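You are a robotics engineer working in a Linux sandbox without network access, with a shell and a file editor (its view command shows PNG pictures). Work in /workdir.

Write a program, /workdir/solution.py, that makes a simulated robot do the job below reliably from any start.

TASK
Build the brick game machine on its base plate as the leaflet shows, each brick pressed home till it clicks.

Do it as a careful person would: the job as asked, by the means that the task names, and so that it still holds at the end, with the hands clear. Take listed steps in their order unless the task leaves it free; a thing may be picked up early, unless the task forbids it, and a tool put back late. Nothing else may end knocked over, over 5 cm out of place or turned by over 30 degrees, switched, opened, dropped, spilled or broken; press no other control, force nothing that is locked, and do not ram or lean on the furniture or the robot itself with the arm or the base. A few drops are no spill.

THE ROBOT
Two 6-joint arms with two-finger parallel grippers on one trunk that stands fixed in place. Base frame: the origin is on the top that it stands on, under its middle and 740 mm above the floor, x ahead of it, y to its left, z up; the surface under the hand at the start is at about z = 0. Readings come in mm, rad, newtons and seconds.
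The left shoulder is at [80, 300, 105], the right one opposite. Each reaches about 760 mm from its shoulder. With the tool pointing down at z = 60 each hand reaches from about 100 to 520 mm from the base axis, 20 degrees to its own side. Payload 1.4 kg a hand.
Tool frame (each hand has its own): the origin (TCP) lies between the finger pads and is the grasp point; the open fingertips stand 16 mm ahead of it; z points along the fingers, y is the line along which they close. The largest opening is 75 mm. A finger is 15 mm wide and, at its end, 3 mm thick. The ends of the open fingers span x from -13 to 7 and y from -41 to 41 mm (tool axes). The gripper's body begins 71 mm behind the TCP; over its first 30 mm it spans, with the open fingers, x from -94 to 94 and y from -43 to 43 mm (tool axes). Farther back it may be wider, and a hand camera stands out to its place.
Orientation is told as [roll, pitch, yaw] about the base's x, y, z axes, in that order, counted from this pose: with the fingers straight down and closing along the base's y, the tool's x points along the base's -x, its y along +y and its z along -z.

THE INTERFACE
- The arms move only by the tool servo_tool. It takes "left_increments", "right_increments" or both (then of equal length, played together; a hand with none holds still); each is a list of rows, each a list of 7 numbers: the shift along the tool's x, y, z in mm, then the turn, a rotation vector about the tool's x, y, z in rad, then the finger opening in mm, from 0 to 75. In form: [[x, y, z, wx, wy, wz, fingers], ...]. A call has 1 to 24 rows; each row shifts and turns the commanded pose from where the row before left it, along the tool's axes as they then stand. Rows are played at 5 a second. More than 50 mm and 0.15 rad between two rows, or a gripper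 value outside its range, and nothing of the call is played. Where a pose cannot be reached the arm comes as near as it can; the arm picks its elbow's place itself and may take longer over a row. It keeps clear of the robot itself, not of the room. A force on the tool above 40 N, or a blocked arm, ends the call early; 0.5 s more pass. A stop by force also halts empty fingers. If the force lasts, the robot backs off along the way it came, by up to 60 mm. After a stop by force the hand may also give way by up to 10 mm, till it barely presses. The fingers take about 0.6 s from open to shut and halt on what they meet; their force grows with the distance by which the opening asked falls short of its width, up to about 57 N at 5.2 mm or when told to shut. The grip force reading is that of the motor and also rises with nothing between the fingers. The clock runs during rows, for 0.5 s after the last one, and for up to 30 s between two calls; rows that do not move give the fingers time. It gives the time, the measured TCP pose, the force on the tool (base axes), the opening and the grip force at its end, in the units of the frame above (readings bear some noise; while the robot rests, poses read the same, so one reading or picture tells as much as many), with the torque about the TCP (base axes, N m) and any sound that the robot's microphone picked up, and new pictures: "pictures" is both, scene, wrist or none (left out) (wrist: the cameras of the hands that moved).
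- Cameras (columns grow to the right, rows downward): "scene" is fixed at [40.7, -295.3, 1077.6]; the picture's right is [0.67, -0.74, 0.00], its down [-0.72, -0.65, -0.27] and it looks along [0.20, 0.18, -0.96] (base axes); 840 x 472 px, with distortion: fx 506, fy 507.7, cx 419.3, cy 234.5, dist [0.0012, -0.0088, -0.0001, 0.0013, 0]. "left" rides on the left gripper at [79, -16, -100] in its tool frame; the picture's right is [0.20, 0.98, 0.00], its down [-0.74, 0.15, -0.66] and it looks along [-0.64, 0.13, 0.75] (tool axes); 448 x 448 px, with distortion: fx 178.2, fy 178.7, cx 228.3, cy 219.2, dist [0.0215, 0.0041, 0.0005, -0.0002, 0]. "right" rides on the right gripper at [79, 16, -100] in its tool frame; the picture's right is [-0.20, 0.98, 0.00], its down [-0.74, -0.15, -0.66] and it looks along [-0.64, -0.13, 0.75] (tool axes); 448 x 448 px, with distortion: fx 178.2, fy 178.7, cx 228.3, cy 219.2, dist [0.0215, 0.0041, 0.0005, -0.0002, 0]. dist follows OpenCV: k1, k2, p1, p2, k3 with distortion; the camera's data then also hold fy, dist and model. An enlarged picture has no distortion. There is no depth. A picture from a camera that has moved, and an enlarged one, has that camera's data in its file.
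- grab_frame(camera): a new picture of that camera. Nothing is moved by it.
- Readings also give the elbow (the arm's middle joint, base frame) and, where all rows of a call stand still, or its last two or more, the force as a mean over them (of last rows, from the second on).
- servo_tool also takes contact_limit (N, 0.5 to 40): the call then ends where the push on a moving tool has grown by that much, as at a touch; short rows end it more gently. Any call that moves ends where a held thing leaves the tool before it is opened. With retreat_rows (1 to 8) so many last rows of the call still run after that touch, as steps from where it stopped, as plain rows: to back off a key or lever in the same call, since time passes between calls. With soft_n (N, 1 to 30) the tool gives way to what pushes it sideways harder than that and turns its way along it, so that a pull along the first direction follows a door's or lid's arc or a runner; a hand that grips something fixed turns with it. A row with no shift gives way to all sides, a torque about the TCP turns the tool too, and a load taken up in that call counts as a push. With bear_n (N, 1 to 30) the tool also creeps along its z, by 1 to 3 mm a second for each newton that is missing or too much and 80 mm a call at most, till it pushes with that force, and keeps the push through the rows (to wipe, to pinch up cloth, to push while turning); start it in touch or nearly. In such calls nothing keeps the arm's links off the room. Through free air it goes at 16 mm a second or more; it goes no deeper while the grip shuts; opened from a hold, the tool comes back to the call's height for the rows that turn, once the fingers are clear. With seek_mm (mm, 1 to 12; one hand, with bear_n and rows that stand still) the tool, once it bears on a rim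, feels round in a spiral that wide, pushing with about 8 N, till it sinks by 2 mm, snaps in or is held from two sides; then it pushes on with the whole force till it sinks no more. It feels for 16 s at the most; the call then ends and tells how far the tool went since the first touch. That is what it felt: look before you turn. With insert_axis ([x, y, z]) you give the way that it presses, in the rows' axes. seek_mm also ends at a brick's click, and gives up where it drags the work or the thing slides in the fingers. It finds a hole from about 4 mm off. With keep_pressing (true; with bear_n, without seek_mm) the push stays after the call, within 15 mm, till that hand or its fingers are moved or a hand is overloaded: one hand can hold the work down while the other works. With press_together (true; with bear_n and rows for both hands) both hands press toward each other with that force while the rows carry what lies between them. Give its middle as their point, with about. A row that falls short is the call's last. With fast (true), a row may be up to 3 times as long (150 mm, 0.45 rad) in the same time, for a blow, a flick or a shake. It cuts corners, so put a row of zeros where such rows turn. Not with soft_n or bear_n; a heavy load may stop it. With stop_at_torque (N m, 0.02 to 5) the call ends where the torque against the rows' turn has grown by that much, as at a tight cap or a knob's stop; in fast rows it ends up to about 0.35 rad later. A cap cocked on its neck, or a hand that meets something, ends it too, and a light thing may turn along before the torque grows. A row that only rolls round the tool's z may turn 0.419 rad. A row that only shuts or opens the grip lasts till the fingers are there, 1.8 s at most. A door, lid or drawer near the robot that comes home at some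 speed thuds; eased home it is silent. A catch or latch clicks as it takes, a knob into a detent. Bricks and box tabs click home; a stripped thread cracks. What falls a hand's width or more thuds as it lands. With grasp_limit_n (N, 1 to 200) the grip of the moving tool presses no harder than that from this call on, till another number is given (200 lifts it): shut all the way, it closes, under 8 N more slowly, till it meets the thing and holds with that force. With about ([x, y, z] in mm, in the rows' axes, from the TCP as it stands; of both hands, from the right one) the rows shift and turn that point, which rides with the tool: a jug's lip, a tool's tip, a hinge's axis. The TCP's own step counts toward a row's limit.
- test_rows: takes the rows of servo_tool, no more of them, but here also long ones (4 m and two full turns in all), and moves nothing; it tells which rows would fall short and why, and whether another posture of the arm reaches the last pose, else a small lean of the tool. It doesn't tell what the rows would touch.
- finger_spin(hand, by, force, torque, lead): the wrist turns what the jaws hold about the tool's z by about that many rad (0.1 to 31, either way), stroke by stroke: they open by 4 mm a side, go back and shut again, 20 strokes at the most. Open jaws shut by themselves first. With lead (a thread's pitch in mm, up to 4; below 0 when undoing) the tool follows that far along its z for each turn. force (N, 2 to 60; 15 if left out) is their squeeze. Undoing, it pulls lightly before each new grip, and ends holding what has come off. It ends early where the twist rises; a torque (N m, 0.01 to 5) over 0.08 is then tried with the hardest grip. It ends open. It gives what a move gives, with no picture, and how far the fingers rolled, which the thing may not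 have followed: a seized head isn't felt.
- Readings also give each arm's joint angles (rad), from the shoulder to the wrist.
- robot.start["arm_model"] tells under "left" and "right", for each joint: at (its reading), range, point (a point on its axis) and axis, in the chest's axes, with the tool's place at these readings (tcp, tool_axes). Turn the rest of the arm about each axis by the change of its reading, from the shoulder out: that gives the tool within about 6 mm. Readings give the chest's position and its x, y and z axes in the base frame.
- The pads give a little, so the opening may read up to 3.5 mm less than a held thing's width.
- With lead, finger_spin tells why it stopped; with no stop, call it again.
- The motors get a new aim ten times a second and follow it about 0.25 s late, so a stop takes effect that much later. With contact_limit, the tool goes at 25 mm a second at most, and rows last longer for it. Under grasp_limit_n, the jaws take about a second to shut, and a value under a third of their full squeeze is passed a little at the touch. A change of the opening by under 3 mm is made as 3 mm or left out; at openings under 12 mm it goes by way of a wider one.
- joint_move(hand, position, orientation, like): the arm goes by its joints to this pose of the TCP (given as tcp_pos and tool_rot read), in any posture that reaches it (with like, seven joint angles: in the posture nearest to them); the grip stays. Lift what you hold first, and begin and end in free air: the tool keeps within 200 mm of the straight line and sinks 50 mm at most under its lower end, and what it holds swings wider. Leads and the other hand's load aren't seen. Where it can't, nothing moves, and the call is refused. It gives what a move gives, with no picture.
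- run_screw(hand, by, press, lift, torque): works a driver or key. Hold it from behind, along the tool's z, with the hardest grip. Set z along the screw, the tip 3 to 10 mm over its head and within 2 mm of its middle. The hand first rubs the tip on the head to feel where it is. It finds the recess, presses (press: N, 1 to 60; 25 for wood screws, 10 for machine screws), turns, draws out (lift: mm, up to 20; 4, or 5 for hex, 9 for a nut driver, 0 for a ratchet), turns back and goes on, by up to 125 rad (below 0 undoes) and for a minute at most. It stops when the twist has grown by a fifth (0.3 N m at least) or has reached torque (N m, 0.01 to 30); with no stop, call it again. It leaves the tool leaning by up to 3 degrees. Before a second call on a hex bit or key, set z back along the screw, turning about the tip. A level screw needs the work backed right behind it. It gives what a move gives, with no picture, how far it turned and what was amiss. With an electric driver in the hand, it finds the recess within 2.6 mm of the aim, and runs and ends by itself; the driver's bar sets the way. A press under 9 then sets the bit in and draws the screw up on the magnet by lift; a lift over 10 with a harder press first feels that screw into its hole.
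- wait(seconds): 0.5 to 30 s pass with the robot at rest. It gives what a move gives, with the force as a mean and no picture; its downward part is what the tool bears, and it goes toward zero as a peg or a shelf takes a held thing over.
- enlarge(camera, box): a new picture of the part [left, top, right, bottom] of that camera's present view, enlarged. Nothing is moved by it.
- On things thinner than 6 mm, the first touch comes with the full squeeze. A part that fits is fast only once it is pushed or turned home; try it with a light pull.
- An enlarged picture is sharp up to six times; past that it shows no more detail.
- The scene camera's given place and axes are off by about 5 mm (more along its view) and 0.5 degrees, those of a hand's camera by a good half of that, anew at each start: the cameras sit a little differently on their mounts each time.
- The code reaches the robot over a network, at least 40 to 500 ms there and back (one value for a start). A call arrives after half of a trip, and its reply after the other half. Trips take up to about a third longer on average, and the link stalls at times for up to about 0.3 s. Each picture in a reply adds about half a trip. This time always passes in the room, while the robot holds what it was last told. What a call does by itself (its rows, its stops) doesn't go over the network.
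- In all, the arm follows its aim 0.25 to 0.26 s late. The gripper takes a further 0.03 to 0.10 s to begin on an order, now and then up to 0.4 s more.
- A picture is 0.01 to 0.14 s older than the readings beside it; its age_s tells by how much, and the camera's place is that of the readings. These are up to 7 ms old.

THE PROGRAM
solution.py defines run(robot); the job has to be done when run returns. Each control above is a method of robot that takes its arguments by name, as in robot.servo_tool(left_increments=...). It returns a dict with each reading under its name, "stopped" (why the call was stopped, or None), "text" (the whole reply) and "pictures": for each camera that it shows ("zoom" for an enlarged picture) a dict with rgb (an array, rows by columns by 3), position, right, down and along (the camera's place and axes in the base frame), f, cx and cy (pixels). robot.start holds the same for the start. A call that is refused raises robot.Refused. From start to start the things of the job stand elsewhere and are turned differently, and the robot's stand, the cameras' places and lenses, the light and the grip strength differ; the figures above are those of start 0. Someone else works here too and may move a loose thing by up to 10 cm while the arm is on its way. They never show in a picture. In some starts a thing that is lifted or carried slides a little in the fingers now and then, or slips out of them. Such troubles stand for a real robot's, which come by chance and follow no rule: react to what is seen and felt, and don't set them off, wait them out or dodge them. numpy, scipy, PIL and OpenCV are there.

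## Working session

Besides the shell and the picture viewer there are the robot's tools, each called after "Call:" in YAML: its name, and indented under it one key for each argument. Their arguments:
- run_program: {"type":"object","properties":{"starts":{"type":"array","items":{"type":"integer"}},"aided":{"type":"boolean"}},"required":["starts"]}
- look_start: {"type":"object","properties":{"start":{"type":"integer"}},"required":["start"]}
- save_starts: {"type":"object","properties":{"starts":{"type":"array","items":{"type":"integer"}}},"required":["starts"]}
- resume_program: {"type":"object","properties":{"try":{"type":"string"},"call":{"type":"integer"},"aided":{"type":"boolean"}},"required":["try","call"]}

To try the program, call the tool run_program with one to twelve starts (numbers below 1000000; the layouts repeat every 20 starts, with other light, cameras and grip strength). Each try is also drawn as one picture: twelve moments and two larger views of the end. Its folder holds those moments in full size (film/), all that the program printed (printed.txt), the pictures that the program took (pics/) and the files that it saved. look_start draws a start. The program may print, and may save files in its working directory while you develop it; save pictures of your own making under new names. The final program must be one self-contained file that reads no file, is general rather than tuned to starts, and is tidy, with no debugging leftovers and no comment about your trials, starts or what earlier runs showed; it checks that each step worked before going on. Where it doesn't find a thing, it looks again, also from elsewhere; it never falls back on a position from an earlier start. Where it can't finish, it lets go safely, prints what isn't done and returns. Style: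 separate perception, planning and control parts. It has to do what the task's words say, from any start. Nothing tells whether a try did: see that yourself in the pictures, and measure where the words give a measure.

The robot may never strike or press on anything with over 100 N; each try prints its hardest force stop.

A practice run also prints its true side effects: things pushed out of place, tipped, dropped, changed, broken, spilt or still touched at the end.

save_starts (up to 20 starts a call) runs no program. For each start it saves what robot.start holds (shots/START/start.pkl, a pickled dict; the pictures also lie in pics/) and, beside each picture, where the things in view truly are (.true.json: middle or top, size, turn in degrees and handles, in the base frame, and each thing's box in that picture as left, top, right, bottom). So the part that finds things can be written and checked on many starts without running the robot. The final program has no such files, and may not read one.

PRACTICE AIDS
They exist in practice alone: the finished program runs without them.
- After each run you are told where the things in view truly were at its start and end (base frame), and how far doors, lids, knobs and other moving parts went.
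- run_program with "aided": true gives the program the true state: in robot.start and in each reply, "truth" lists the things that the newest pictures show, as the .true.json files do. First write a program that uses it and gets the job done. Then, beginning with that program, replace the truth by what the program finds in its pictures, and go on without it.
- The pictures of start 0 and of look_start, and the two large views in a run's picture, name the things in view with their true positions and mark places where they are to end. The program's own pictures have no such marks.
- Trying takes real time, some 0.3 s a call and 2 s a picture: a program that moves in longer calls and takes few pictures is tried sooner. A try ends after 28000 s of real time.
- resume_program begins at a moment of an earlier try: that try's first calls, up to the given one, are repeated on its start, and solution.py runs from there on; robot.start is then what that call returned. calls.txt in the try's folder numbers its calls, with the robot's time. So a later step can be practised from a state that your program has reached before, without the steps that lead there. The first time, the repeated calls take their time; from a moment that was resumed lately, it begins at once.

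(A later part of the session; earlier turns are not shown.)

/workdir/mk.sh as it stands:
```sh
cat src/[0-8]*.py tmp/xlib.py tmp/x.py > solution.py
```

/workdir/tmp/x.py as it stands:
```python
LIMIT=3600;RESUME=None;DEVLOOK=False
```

```bash
cd /workdir && cat tmp/xlib.py && cat src/00_head.py && cat src/70_handling.py
```

```text
import pickle,time,traceback,builtins
np.set_printoptions(precision=2,suppress=True,linewidth=220)
LOGF=open('dev.txt','w');REC=dict(pulses=[],views=[],fits=[]);NOW=dict(t=0,call=0,pic=0)
def log(*a): builtins.print(f"[{NOW['t']:.0f} c{NOW['call']} v{len(REC['views'])-1}]",*a,file=LOGF,flush=True)
def print(*a):
    log('PRINT',*a)
    if not str(a[0]).startswith(('Step','Not done: the','Setback')): builtins.print(f"{NOW['t']:.0f}",*a)
class Spy:
    def __init__(s,r):
        s.r=r;s.start=dict(r.start)
        if RESUME: s.start['pictures']=pickle.load(open(f'/workdir/runs/{RESUME[0]}/rec.pkl','rb'))['start']['pictures']
        s.Refused=r.Refused
    def __getattr__(s,n):
        def f(**k):
            if NOW['t']>LIMIT: raise KeyboardInterrupt
            x=getattr(s.r,n)(**k);NOW['call']+=1;NOW['t']=x.get('t',NOW['t'])
            if x.get('heard'): log('HEARD',x['heard'],'|',[f.name for f in traceback.extract_stack() if f.name not in ('_','f','play')][-2:])
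            elif 'heard' in x['text']: log('LOSTSOUND',n,x['text'][-200:])
            if x.get('stopped'): log('STOPPED',x['stopped'],[l for l in x['text'].split('\n') if not l.startswith(('left','right','chest','t:'))])
            if 'out of reach' in x['text']: log('SHORT',[l for l in x['text'].split('\n') if 'out of reach' in l],[f.name for f in traceback.extract_stack() if f.name not in ('_','f','play')][-3:])
            return x
        return f
def wrapm(owner,name):
    def deco(w):
        old=getattr(owner,name) if owner else globals()[name]
        def f(*a,**k): return w(old,*a,**k)
        setattr(owner,name,f) if owner else globals().__setitem__(name,f)
    return deco
DEG=np.array([1,1,1,57.3,57.3,57.3])
def desc(t): return f"{t.kind.name} {t.centre.round()} y{np.degrees(heading(t.frame)):.0f} t{np.degrees(np.arccos(np.clip(t.frame[2,2],-1,1))):.0f} s{t.score:.2f}"
@wrapm(Arm,'take')
def _(o,a,area):
    v=o(a,area);d=dict(v.data);d['rgb']=cv2.imencode('.jpg',d['rgb'],[cv2.IMWRITE_JPEG_QUALITY,97,cv2.IMWRITE_JPEG_SAMPLING_FACTOR,cv2.IMWRITE_JPEG_SAMPLING_FACTOR_444])[1]
    w=JOB[0].world
    REC['views'].append(dict(data=d,hand=a.hand,q=v.q,camera=v.camera,mount=a.calibration.mount,opening=v.opening,board=w.board and w.board.frame,model=w.model and (w.model.frame.copy(),len(w.model.shape.parts))));return v
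@wrapm(Arm,'nudge')
def _(o,a,e,J):
    q=a.q.copy();K=(a.bands.copy(),a.stiction.copy());aims=[];p=a.play
    a.play=lambda A,*r:(aims.append(np.array(A)),p(A,*r))
    try:o(a,e,J)
    finally:del a.play
    REC['pulses'].append((a.hand,q,aims[0]-q,a.q-q,K,e))
@wrapm(None,'refit')
def _(o,p,t,c,f=()):
    r=o(p,t,c,f);REC['fits'].append((len(REC['views'])-1,t.kind.name,len(t.shape.parts),t.frame.copy(),c,r.frame.copy(),r.score,[x.extremes for x in f]));return r
@wrapm(None,'pieces_in')
def _(o,v,*a):
    r=o(v,*a)
    if JOB[0].world.pieces:log('  found',[desc(t) for t in r if t.score>.4])
    return r
@wrapm(None,'mount_from_fingertips')
def _(o,v):
    r=o(v);log('mount',round(r[1],2));return r
@wrapm(Job,'prepare')
def _(o,j):
    r=o(j);log('board',j.world.board.frame[:2,3],heading(j.world.board.frame),'offsets',[a.calibration.offsets*1e3 for a in j.arms])
    for t in j.world.things:log('  ',desc(t))
    return r
@wrapm(None,'pick_up')
def _(o,s,m):
    log(f'PICK #{LEAFLET.index(JOB[0].missing[0])}',desc(m.piece),m.arm.hand,f'own {s.space(m.arm).own_clearance(m.arm.calibration.solve(m.piece.frame@m.grasp.tool),m.grasp.opening):.0f} cost {m.cost:.1f} facing {m.grasp.facing} pitch {m.grasp.pitch:.2f} studs {m.grasp.on_studs} skew {norm(m.grasp.skew):.2f}',None if m.spot is None else m.spot[:3,3].round());snap()
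    o(s,m);log('  held',m.arm.opening,f'{m.arm.held.score:.2f}',twist_between(inverse(m.grasp.tool),m.arm.held.frame)*DEG)
@wrapm(None,'close_in')
def _(o,a,p,g,m):
    n=len(REC['pulses']);o(a,p,g,m);log('  grasp err',twist_between(p.frame@g.tool,a.tool)*DEG,'pulses',len(REC['pulses'])-n,f"s{REC['fits'][-1][6]:.2f}")
@wrapm(Seating,'observe')
def _(o,s,*a):
    o(s,*a);log('    ',[f.name for f in traceback.extract_stack() if f.name not in ('_','f','clicks')][-1][:5],getattr(s.arm,'asked',0),'miss',s.miss*DEG,f'{s.arm.held.score:.2f} {s.model.score:.2f}','F',s.arm.force,'W',s.seat[:3,3].round(1),(s.model.frame[2,:2]*57).round(1),f'd{norm(s.ranging.sights[-1])-s.ranging.distance:.1f}');s.arm.asked=0
@wrapm(Seating,'run')
def _(o,s):
    r=o(s);log('SEATED',s.part.kind.name);return r
@wrapm(None,'press_with_fingertips')
def _(o,s,p):
    n=len(s.sounds);o(s,p);log('FINGERTIP',p.part.kind.name,p.top.round(),'click' in s.sounds[n:])
@wrapm(Arm,'press')
def _(o,a,p,f,*t):
    o(a,p,f,*t);a.asked=f
    if not a.held: log('     tip',f,'F',a.force,apply(inverse(JOB[0].world.model.frame)@a.tool,p).round(1))
@wrapm(Seating,'let_go')
def _(o,s):
    o(s)
    if DEVLOOK: s.arm.look(s.model.extremes)
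@wrapm(Job,'prepare')
def _(o,j):
    if RESUME is None: return o(j)
    R=pickle.load(open(f'/workdir/runs/{RESUME[0]}/rec.pkl','rb'));restore(j,R['snaps'][RESUME[1]]);NOW['call']=RESUME[1];return True
@wrapm(Job,'build')
def _(o,j):
    try:o(j)
    except Exception as e:
        if not isinstance(e,Setback):print(traceback.format_exc()[-900:])
        raise
@wrapm(Arm,'allows')
def _(o,*a):
    r=o(*a);log('  allows',r);return r
@wrapm(None,'likeliest_offset')
def _(o,f):
    r=o(f)
    if f:log('    offset',r,'after',f[-1])
    return r
for _n in ('look_around','search_table','find_model','inspect_model'):
    @wrapm(Station,_n)
    def _(o,*a,_n=_n):
        log(_n);return o(*a)
JOB=[];SNAPS={}
@wrapm(Job,'__init__')
def _(o,j,r): o(j,r);JOB.append(j)
def snap():
    j=JOB[0];w=j.world
    SNAPS[NOW['call']]=pickle.loads(pickle.dumps(dict(arms=[dict(aim=a.aim,push=a.push,bands=a.bands,stiction=a.stiction,fingers=a.fingers,given_mount=a.given_mount,mount=a.calibration.mount,offsets=a.calibration.offsets,q=a.q) for a in j.arms],board=w.board.frame,model=(w.model.frame,len(w.model.shape.parts)),pieces=[(p.kind.name,p.frame) for p in w.pieces])))
def restore(j,S):
    for a,d in zip(j.arms,S['arms']):
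        d=dict(d);a.calibration.mount=d.pop('mount');a.calibration.offsets=d.pop('offsets');a.__dict__.update(d)
    w=j.world;w.board=Board(S['board'] if S['board'].ndim>1 else shift([*S['board']+BOARD_HALF,0]));w.model=Thing(model_shape(LEAFLET[:S['model'][1]]),S['model'][0]);K={k.name:k for k in KIT}
    w.pieces=[Thing(piece_shape(K[n]),f,.8) for n,f in S['pieces']]
@wrapm(None,'run')
def _(o,robot):
    try: o(Spy(robot))
    except KeyboardInterrupt: print('LIMIT')
    except Exception: print(traceback.format_exc()[-900:])
    finally:
        builtins.print('built',17-len(JOB[0].missing),'t',round(NOW['t']),'cpu',round(time.process_time()));REC['snaps']=SNAPS;REC['start']=robot.start
        size=len(pickle.dumps(REC))
        for v in REC['views']:
            if size<36e6: break
            old=v['data']['rgb'];v['data']['rgb']=cv2.imencode('.jpg',cv2.imdecode(old,1),[cv2.IMWRITE_JPEG_QUALITY,80])[1];size-=len(old)-len(v['data']['rgb'])
        pickle.dump(REC,open('rec.pkl','wb'))
"""Builds the brick game machine of the leaflet on its base plate.

Lengths are in mm, angles in rad, forces in N. A pose is a 4 x 4 matrix; a
twist is a shift followed by a rotation vector, both in the axes of the pose
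that it changes.
"""
import collections
import contextlib
import functools
import itertools
import re
from dataclasses import dataclass, field, replace

import cv2
import numpy as np
from scipy.optimize import least_squares
from scipy.spatial import ConvexHull
from scipy.spatial.transform import Rotation


# =============================================================================
# Control: taking a piece and setting it down
# =============================================================================

def confirm_piece(station, arm, piece):
    """Measures the piece from above. If it is not as planned for, the surroundings are looked at anew."""
    view = arm.look(piece.extremes, 28)
    found = [thing for thing in pieces_in(view, station.world.board, station.obstacles(), [piece.kind])
             if thing.score > 0.6 and norm(thing.centre - piece.centre) < 40]
    seen = min(found, key=lambda thing: norm(thing.centre - piece.centre), default=None)
    if seen is None or seen.kind is piece.kind and (piece.seen_closely and seen.score < piece.score
                                                    or seen.frame[2, 2] < -0.9 < piece.frame[2, 2]):
        kept = refit(view.picture(), piece, spread(5, 0.06, piece.shape.centre), [station.world.model])
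        seen = kept if kept.score > GOOD_FIT + 0.08 else seen
    if seen and seen.kind is piece.kind:
        frame = nearest_equal(piece.kind, seen.frame, piece.frame)
        if norm(seen.centre - piece.centre) < 18 and norm(twist_between(piece.frame, frame)[3:]) < 0.2:
            piece.frame = frame
            return
    station.world.pieces.remove(piece)
    if seen:
        seen.seen_closely = True
        station.world.renew([seen])
    else:
        station.look_around(piece.centre, piece.kind)
    raise Setback(f"the {piece.kind.name} does not lie as it was seen before")


def close_in(arm, piece, grasp, model):
    """Brings the open fingers around the piece. For a shallow grasp they feel their way down at the end."""
    tool, tips = piece.frame @ grasp.tool, shift(TIP * Z)
    upward = unit(Z - tool[2, 1] * tool[:3, 1])
    above = shift(upward * (piece.extremes[:, 2].max() - tip_corners(tool)[:, 2].min() + 3)) @ tool
    shallow = grasp.on_studs or piece.kind.height == PLATE_HEIGHT
    hover = 4.5 * (shallow and arm.chain.swings_steeply(piece.centre))
    arm.fingers = grasp.opening
    arm.slide(above)
    arm.align(tips, above @ tips, tolerances(1.5 if grasp.on_studs else 2.5, 4, 0.03, 0.03))
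    if not grasp.on_studs:
        arm.slide(shift((2 + hover) * Z) @ tool)
    tolerance = tolerances(0.7, 2, 0.02, 0.02) if grasp.on_studs else tolerances(1.2, 2, 0.02, 0.03)
    for leniency in (1.3, 1.3, 1.6, 2, 3):
        picture = arm.look(piece.extremes).picture()
        seen = refit(picture, piece, spread(2, 0.015, piece.shape.centre), [model])
        if seen.score < GOOD_FIT:
            seen = refit(picture, piece, spread(4, 0.06, piece.shape.centre), [model])
        if seen.score < FAIR_FIT:
            raise Setback(f"the {piece.kind.name} was lost from sight")
        piece.frame = seen.frame
        if within_tolerance(arm.misalignment(tips, piece.frame @ grasp.tool @ tips, tolerance, hover)[0], leniency):
            break
        arm.align(tips, piece.frame @ grasp.tool @ tips, tolerance, hover, 5)
    else:
        raise Setback(f"the fingers did not come into line with the {piece.kind.name}")
    if hover:
        arm.swing(TIP * Z, apply(piece.frame @ grasp.tool, TIP * Z)[2] - 3.5)
        arm.relax()
    elif shallow:
        arm.align(tips, shift(-1.5 * Z) @ piece.frame @ grasp.tool @ tips, tolerances(2, 0.8, 0.04, 0.05), tries=3)


def squared(held, grasp):
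    """The held piece's pose, turned and slid so that the gripped faces lie flat on the pads."""
    frame = shift(PADS) @ turn(np.cross(held.frame[:3, :3] @ grasp.across, Y)) @ shift(-PADS) @ held.frame
    return shift(-Y * apply(frame, held.kind.centre)[1]) @ frame


def measure_hold(arm, picture, in_front=()):
    """Measures how the piece sits in the fingers, and tells whether the picture shows that."""
    if not arm.has_load:
        raise Setback(f"the {arm.held.kind.name} is not in the fingers")
    flat = not arm.grasp.on_studs and arm.opening < arm.grasp.width + 1
    frame = squared(arm.held, arm.grasp) if flat else arm.held.frame
    piece, axes, pads = Thing(arm.held.shape, arm.tool @ frame), frame[:3, :3].T, apply(inverse(frame), PADS)
    seen = refit(picture, piece, spread([1, 0.5, 0.7], [0.01, 0.03, 0.02], pads, axes), in_front)
    if seen.score < max(arm.held.score - 0.08, GOOD_FIT):
        turns = np.maximum([0.04, 0.2, 0.06], 0.4 * norm(arm.grasp.skew))
        seen = max(seen, refit(picture, piece, spread([4, 1, 4], turns, pads, axes), in_front), key=lambda thing: thing.score)
    if seen.score >= FAIR_FIT:
        arm.held = Thing(seen.shape, inverse(arm.tool) @ seen.frame, min(seen.score, 0.8))
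    return seen.score >= FAIR_FIT


def pick_up(station, move):
    arm, piece, grasp, space = move.arm, move.piece, move.grasp, station.space(move.arm)
    above = arm.posture(shift(STANDOFF * Z) @ piece.frame @ grasp.tool)
    roomy = space.room_clearance(above, FULL_OPENING) > 12 and space.own_clearance(above, FULL_OPENING) > 25
    station.travel(arm, above, FULL_OPENING if roomy else grasp.opening)
    confirm_piece(station, arm, piece)
    close_in(arm, piece, grasp, station.world.model)
    arm.grip(0)
    if not -3 < arm.opening - grasp.width < 1 + 22 * norm(grasp.skew):
        raise Setback(f"the fingers closed to {arm.opening:.0f} mm on the {piece.kind.name}")
    station.world.pieces.remove(piece)
    arm.held, arm.grasp = Thing(piece.shape, inverse(arm.tool) @ piece.frame, 0.8), grasp
    if arm.opening < grasp.width + 1:
        arm.held.frame = squared(arm.held, grasp)
    arm.rise(STANDOFF)
    if not measure_hold(arm, arm.look(arm.load.extremes).picture()):
        raise Setback(f"the {piece.kind.name} sits askew in the fingers")


def set_down(station, arm, spots):
    """Lays the held piece on the first of the spots that the arm can serve, and looks how it came to lie."""
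    shape, opening = arm.held.shape, min(arm.opening + 12, FULL_OPENING)
    tool = station.space(arm).release_pose(arm.held, opening, spots)
    if tool is None:
        raise Setback(f"there is no place to set the {shape.kind.name} down")
    station.travel(arm, arm.posture(shift(30 * Z) @ tool))
    arm.slide(shift(3 * Z) @ tool)
    arm.swing(arm.held.centre, apply(tool, arm.held.centre)[2] - 1.5)
    arm.relax()
    piece, arm.held = Thing(shape, arm.tool @ arm.held.frame), None
    station.world.pieces.append(piece)
    arm.grip(opening)
    arm.rise(STANDOFF)
    arm.grip(FULL_OPENING)
    found = pieces_in(arm.look(piece.extremes, 28), station.world.board, station.obstacles(), [shape.kind])
    found = [thing for thing in found if thing.score > 0.6 and thing.kind is shape.kind and thing.coincides(piece, 30)]
    station.world.pieces.remove(piece)
    station.world.renew(found)
    if not found:
        station.look_around(piece.centre, shape.kind)
```

```bash
cd /workdir && echo "LIMIT=900;RESUME=('046_start600',276);DEVLOOK=False" > tmp/x.py && sh mk.sh && python3 -c "import ast;ast.parse(open('solution.py').read())" && ls runs | tail -15; cat tmp/lg.sh; cat tmp/sm.py; grep -n "c276" runs/046_start600/dev.txt | head
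```

```text
043_start519
044_start514
045_start514
046_start600
046_start603
046_start604
046_start605
046_start607
046_start610
046_start613
046_start615
046_start616
046_start617
046_start618
046_start619
# lg.sh RUN_START PART : log lines of that part
f=$(ls -d runs/${1%_*}*_start${1#*_} | tail -1)/dev.txt
awk -v p="#$2 " '/PICK/{on=index($0,p)>0} on' $f | sed -e 's/  */ /g' -e 's/\[ /[/g' -e 's/ miss//' | cut -c1-${3:-150}
import sys,glob,re
# compact story of each try: #part L/R (>relay) number=looks while landing, p=press look, C=click, X=pop, F=fingertip
SH={'does not lie':'lie','fell short':'short','lost from sight':'sight','fingers closed':'closed','not where it was':'moved','was not found':'nofind','cannot be seated':'noseat','askew':'askew','not heard to click':'noclick','held thing left':'DROP','force on the tool':'FORCE'}
for f in sorted(sum((glob.glob(f'/workdir/runs/{a}*/dev.txt') for a in sys.argv[1:]),[])):
    o=f.split('/')[-2][:3]+'_'+f.split('start')[-1][:-8]+':'
    for l in open(f):
        if not l.startswith('['):continue
        t=l.split()[0][1:]
        if 'PICK' in l: o+=' '+re.search(r'#\d+',l)[0][1:]+('L' if ' left ' in l else 'R')+('' if l.strip().endswith('None') else '>')
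        elif 'HEARD' in l: o+=l.split('HEARD ')[1].split('|')[0].strip().replace('click','C').replace('pop','X').replace(', ','')
        elif 'LOSTSOUND' in l:o+='?!'
        elif ' land ' in l and 'miss' in l:o+='~'
        elif ' push ' in l and 'miss' in l:o+='p'
        elif 'FINGERTIP' in l:o+='F' if 'True' in l else 'f!'
        elif 'PRINT' in l and 'Step' not in l and 'is not built' not in l:o+='{'+next((v for k,v in SH.items() if k in l),l.split('PRINT ')[1].strip().replace('Setback: ','').replace('the ','')[:30])+'}'
        elif l.strip().endswith(('look_around','search_table','find_model','inspect_model')):o+='('+l.split()[-1][:4]+')'
    o=re.sub('~+',lambda m:str(len(m[0])),o)
    o=re.sub(r' (\d+[LR])\dp*Cp(?= |$)',' .',o);o=re.sub(r'\. (?=\.)','.',o)
    o=re.sub(r'(.{6,}?)\1{2,}',lambda m:f'{m[1]}x{len(m[0])//len(m[1])}',o)
    print(o,'T',t)
93:[472 c276 v95] SEATED purple 2x4 brick
94:[472 c276 v95] PRINT Step 3: the purple 2x4 brick is on
95:[472 c276 v95] PICK #4 black 2x2 brick [ 330. -116.   21.] y75 t0 s0.94 right own 190 cost 1.6 facing 3 pitch -0.15 studs False skew 0.00 None
```

Call:
resume_program:
  try: "046_start600"
  call: 276

```text
start 600: the program ran to its end; ended at 901 s after 290 calls; force stops 0; side effects: none; picture: runs/047_start600/film.png
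truly, at the start (base frame, mm): grey base plate middle [312.0, -235.0, 14.0], turned -80.0 degrees; purple two-by-four brick middle [379.0, 136.0, 21.0], turned 146.0 degrees; purple two-by-four brick middle [501.0, 166.0, 21.0], turned -173.0 degrees; black two-by-two brick middle [336.0, -119.0, 21.0], turned 75.0 degrees; purple two-by-four brick middle [506.0, 18.0, 21.0], turned 79.0 degrees; purple one-by-two brick middle [89.0, -455.0, 12.0], turned 110.0 degrees; purple one-by-two brick middle [200.0, -288.0, 8.0], turned -95.0 degrees; purple two-by-four brick middle [486.0, -87.0, 21.0], turned -148.0 degrees; purple two-by-four brick middle [216.0, 164.0, 17.0], turned -91.0 degrees; purple one-by-four brick middle [229.0, -538.0, 21.0], turned 55.0 degrees; teal two-by-four sloped brick middle [368.0, -458.0, 21.0], turned 128.0 degrees; black two-by-four building plate middle [387.0, -106.0, 14.0], turned -88.0 degrees; red round brick middle [211.0, 17.0, 8.0], turned 88.0 degrees; white one-by-two building plate middle [156.0, -57.0, 5.0], turned -43.0 degrees; teal two-by-four brick middle [371.0, -546.0, 21.0], turned -122.0 degrees; yellow two-by-four brick middle [474.0, -476.0, 21.0], turned 86.0 degrees
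truly, at the end (base frame, mm): grey base plate middle [318.0, -235.0, 14.0], turned -79.0 degrees; purple two-by-four brick middle [303.0, -238.0, 27.0], turned 101.0 degrees; purple two-by-four brick middle [501.0, 166.0, 21.0], turned -173.0 degrees; black two-by-two brick middle [303.0, -238.0, 46.0], turned 101.0 degrees; purple two-by-four brick middle [334.0, -232.0, 46.0], turned 101.0 degrees; purple one-by-two brick middle [298.0, -214.0, 46.0], turned 11.0 degrees; purple one-by-two brick middle [307.0, -262.0, 46.0], turned 12.0 degrees; purple two-by-four brick middle [334.0, -232.0, 27.0], turned -79.0 degrees; purple two-by-four brick middle [315.0, -219.0, 66.0], turned -169.0 degrees; purple one-by-four brick middle [229.0, -538.0, 21.0], turned 55.0 degrees; teal two-by-four sloped brick middle [368.0, -458.0, 21.0], turned 128.0 degrees; black two-by-four building plate middle [387.0, -106.0, 14.0], turned -88.0 degrees; red round brick middle [211.0, 17.0, 8.0], turned 88.0 degrees; white one-by-two building plate middle [156.0, -57.0, 5.0], turned -43.0 degrees; teal two-by-four brick middle [371.0, -546.0, 21.0], turned -122.0 degrees; purple one-by-four brick middle [261.0, -129.0, 21.0], turned 0.0 degrees
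900 LIMIT
built 7 t 900 cpu 43
```

```bash
cd /workdir && python3 tmp/sm.py 047 046_start600; sh tmp/lg.sh 047_600 4 | head -60
```

```text
046_600: 1R4ppCpp 2R5pppppp3ppppCF 3R5ppCpp 4R3pppp4pppp3ppppp3px3pppppp3pppppppp15{black 2x2 brick does not go on} 4R5pppp6pppp3pppppCF 5R> 5R> 5R5pppp3Cpp 6L>(look) 6R4ppCpp 7R8ppppCF 8L> 8R4pppCpp 9R6pppCpp 10R4ppCpp 11R3ppCpp 12R5p4pppppCFf! 13R>{closed} 13R>(look){lie} 13R> 13R4pCppf! 14R5ppppCF 15R7ppCpp 16R4pCpp 17R3ppppCF(insp) T 2233
047_600: 4R4ppCpp 5R> 5R> 5R4ppCpp 6L> 6R5pppp6ppCpp 7R4ppp{LIMIT} T 900
[0 c276 v-1] PICK #4 black 2x2 brick [330. -116. 21.] y75 t0 s0.80 right own 190 cost 1.6 facing 3 pitch -0.15 studs False skew 0.00 None
[478 c279 v0] found ['black 2x2 brick [329. -115. 20.] y76 t1 s0.69', 'black 2x4 plate [380. -101. 13.] y93 t0 s0.54']
[484 c284 v1] grasp err [-0.7 -1.07 -1.52 0.1 0.16 -0.17] pulses 0 s0.80
[489 c288 v2] held 30.4 0.73 [0.04 0.39 -1.59 -0.06 -0.14 -0.14]
[492 c290 v3] appro 0 [0.11 7.6 25.95 2.1 0.2 0.5 ] 0.66 0.78 F [4. 2.7 3.3] W [291.5 -234.3 34.9] [-0.1 -0.2] d0.0
[501 c298 v4] land 0 [1.78 3.97 6.9 -0.14 0.06 0.17] 0.67 0.72 F [-2.2 0.1 0. ] W [291.4 -234. 34.9] [-0. -0.2] d-0.2
[503 c300 v5] land 0 [0.26 0.47 6.58 -0.86 -0.06 0.04] 0.66 0.72 F [0.6 -0.4 0.4] W [291.5 -233.7 35.2] [-0. -0.2] d-0.1
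[505 c302 v6] land 0 [0.07 -0.11 6.6 -1.12 0.04 0.16] 0.64 0.74 F [-1. -0.8 -1. ] W [291.4 -233.7 34.9] [-0. -0.2] d0.2
[509 c305 v7] land 0 [-0.08 -0.39 3.01 -0.6 0.23 -0.2 ] 0.70 0.72 F [-2.4 -1.3 3.2] W [290.4 -233.5 34.9] [-0. -0.2] d0.7
[511 c307 v8] push 3.5 [-0.03 -0.11 2.96 -0.03 0.03 0.26] 0.67 0.72 F [-1.8 -1.5 4.6] W [290.3 -233.9 34.6] [-0. -0.3] d-0.5
[514 c309 v9] push 9.0 [-0.08 -0.24 0.42 0.37 0.21 -0.27] 0.70 0.73 F [-2.3 0. 8. ] W [289.7 -233.7 34.3] [-0.1 -0.4] d0.7
[517 c310 v9] HEARD click | ['push', 'press']
[517 c311 v10] push 12.0 [-0.02 -0.32 0.06 0.3 0.1 -0.02] 0.68 0.73 F [-1.2 -0.6 11.7] W [289.7 -233.3 34.1] [-0.1 -0.3] d0.4
[520 c313 v11] push 15.0 [-0.04 -0.35 0.01 0.31 0.14 -0.04] 0.67 0.73 F [-3.4 -2.4 15.7] W [289.5 -233.2 33.7] [-0.1 -0.4] d0.4
[527 c318 v11] SEATED black 2x2 brick
[527 c318 v11] PRINT Step 3: the black 2x2 brick is on
```

```bash
cd /workdir && echo "LIMIT=3600;RESUME=None;DEVLOOK=False" > tmp/x.py && sh mk.sh && cp -r src tmp/src_048
```

```text
(no output)
```

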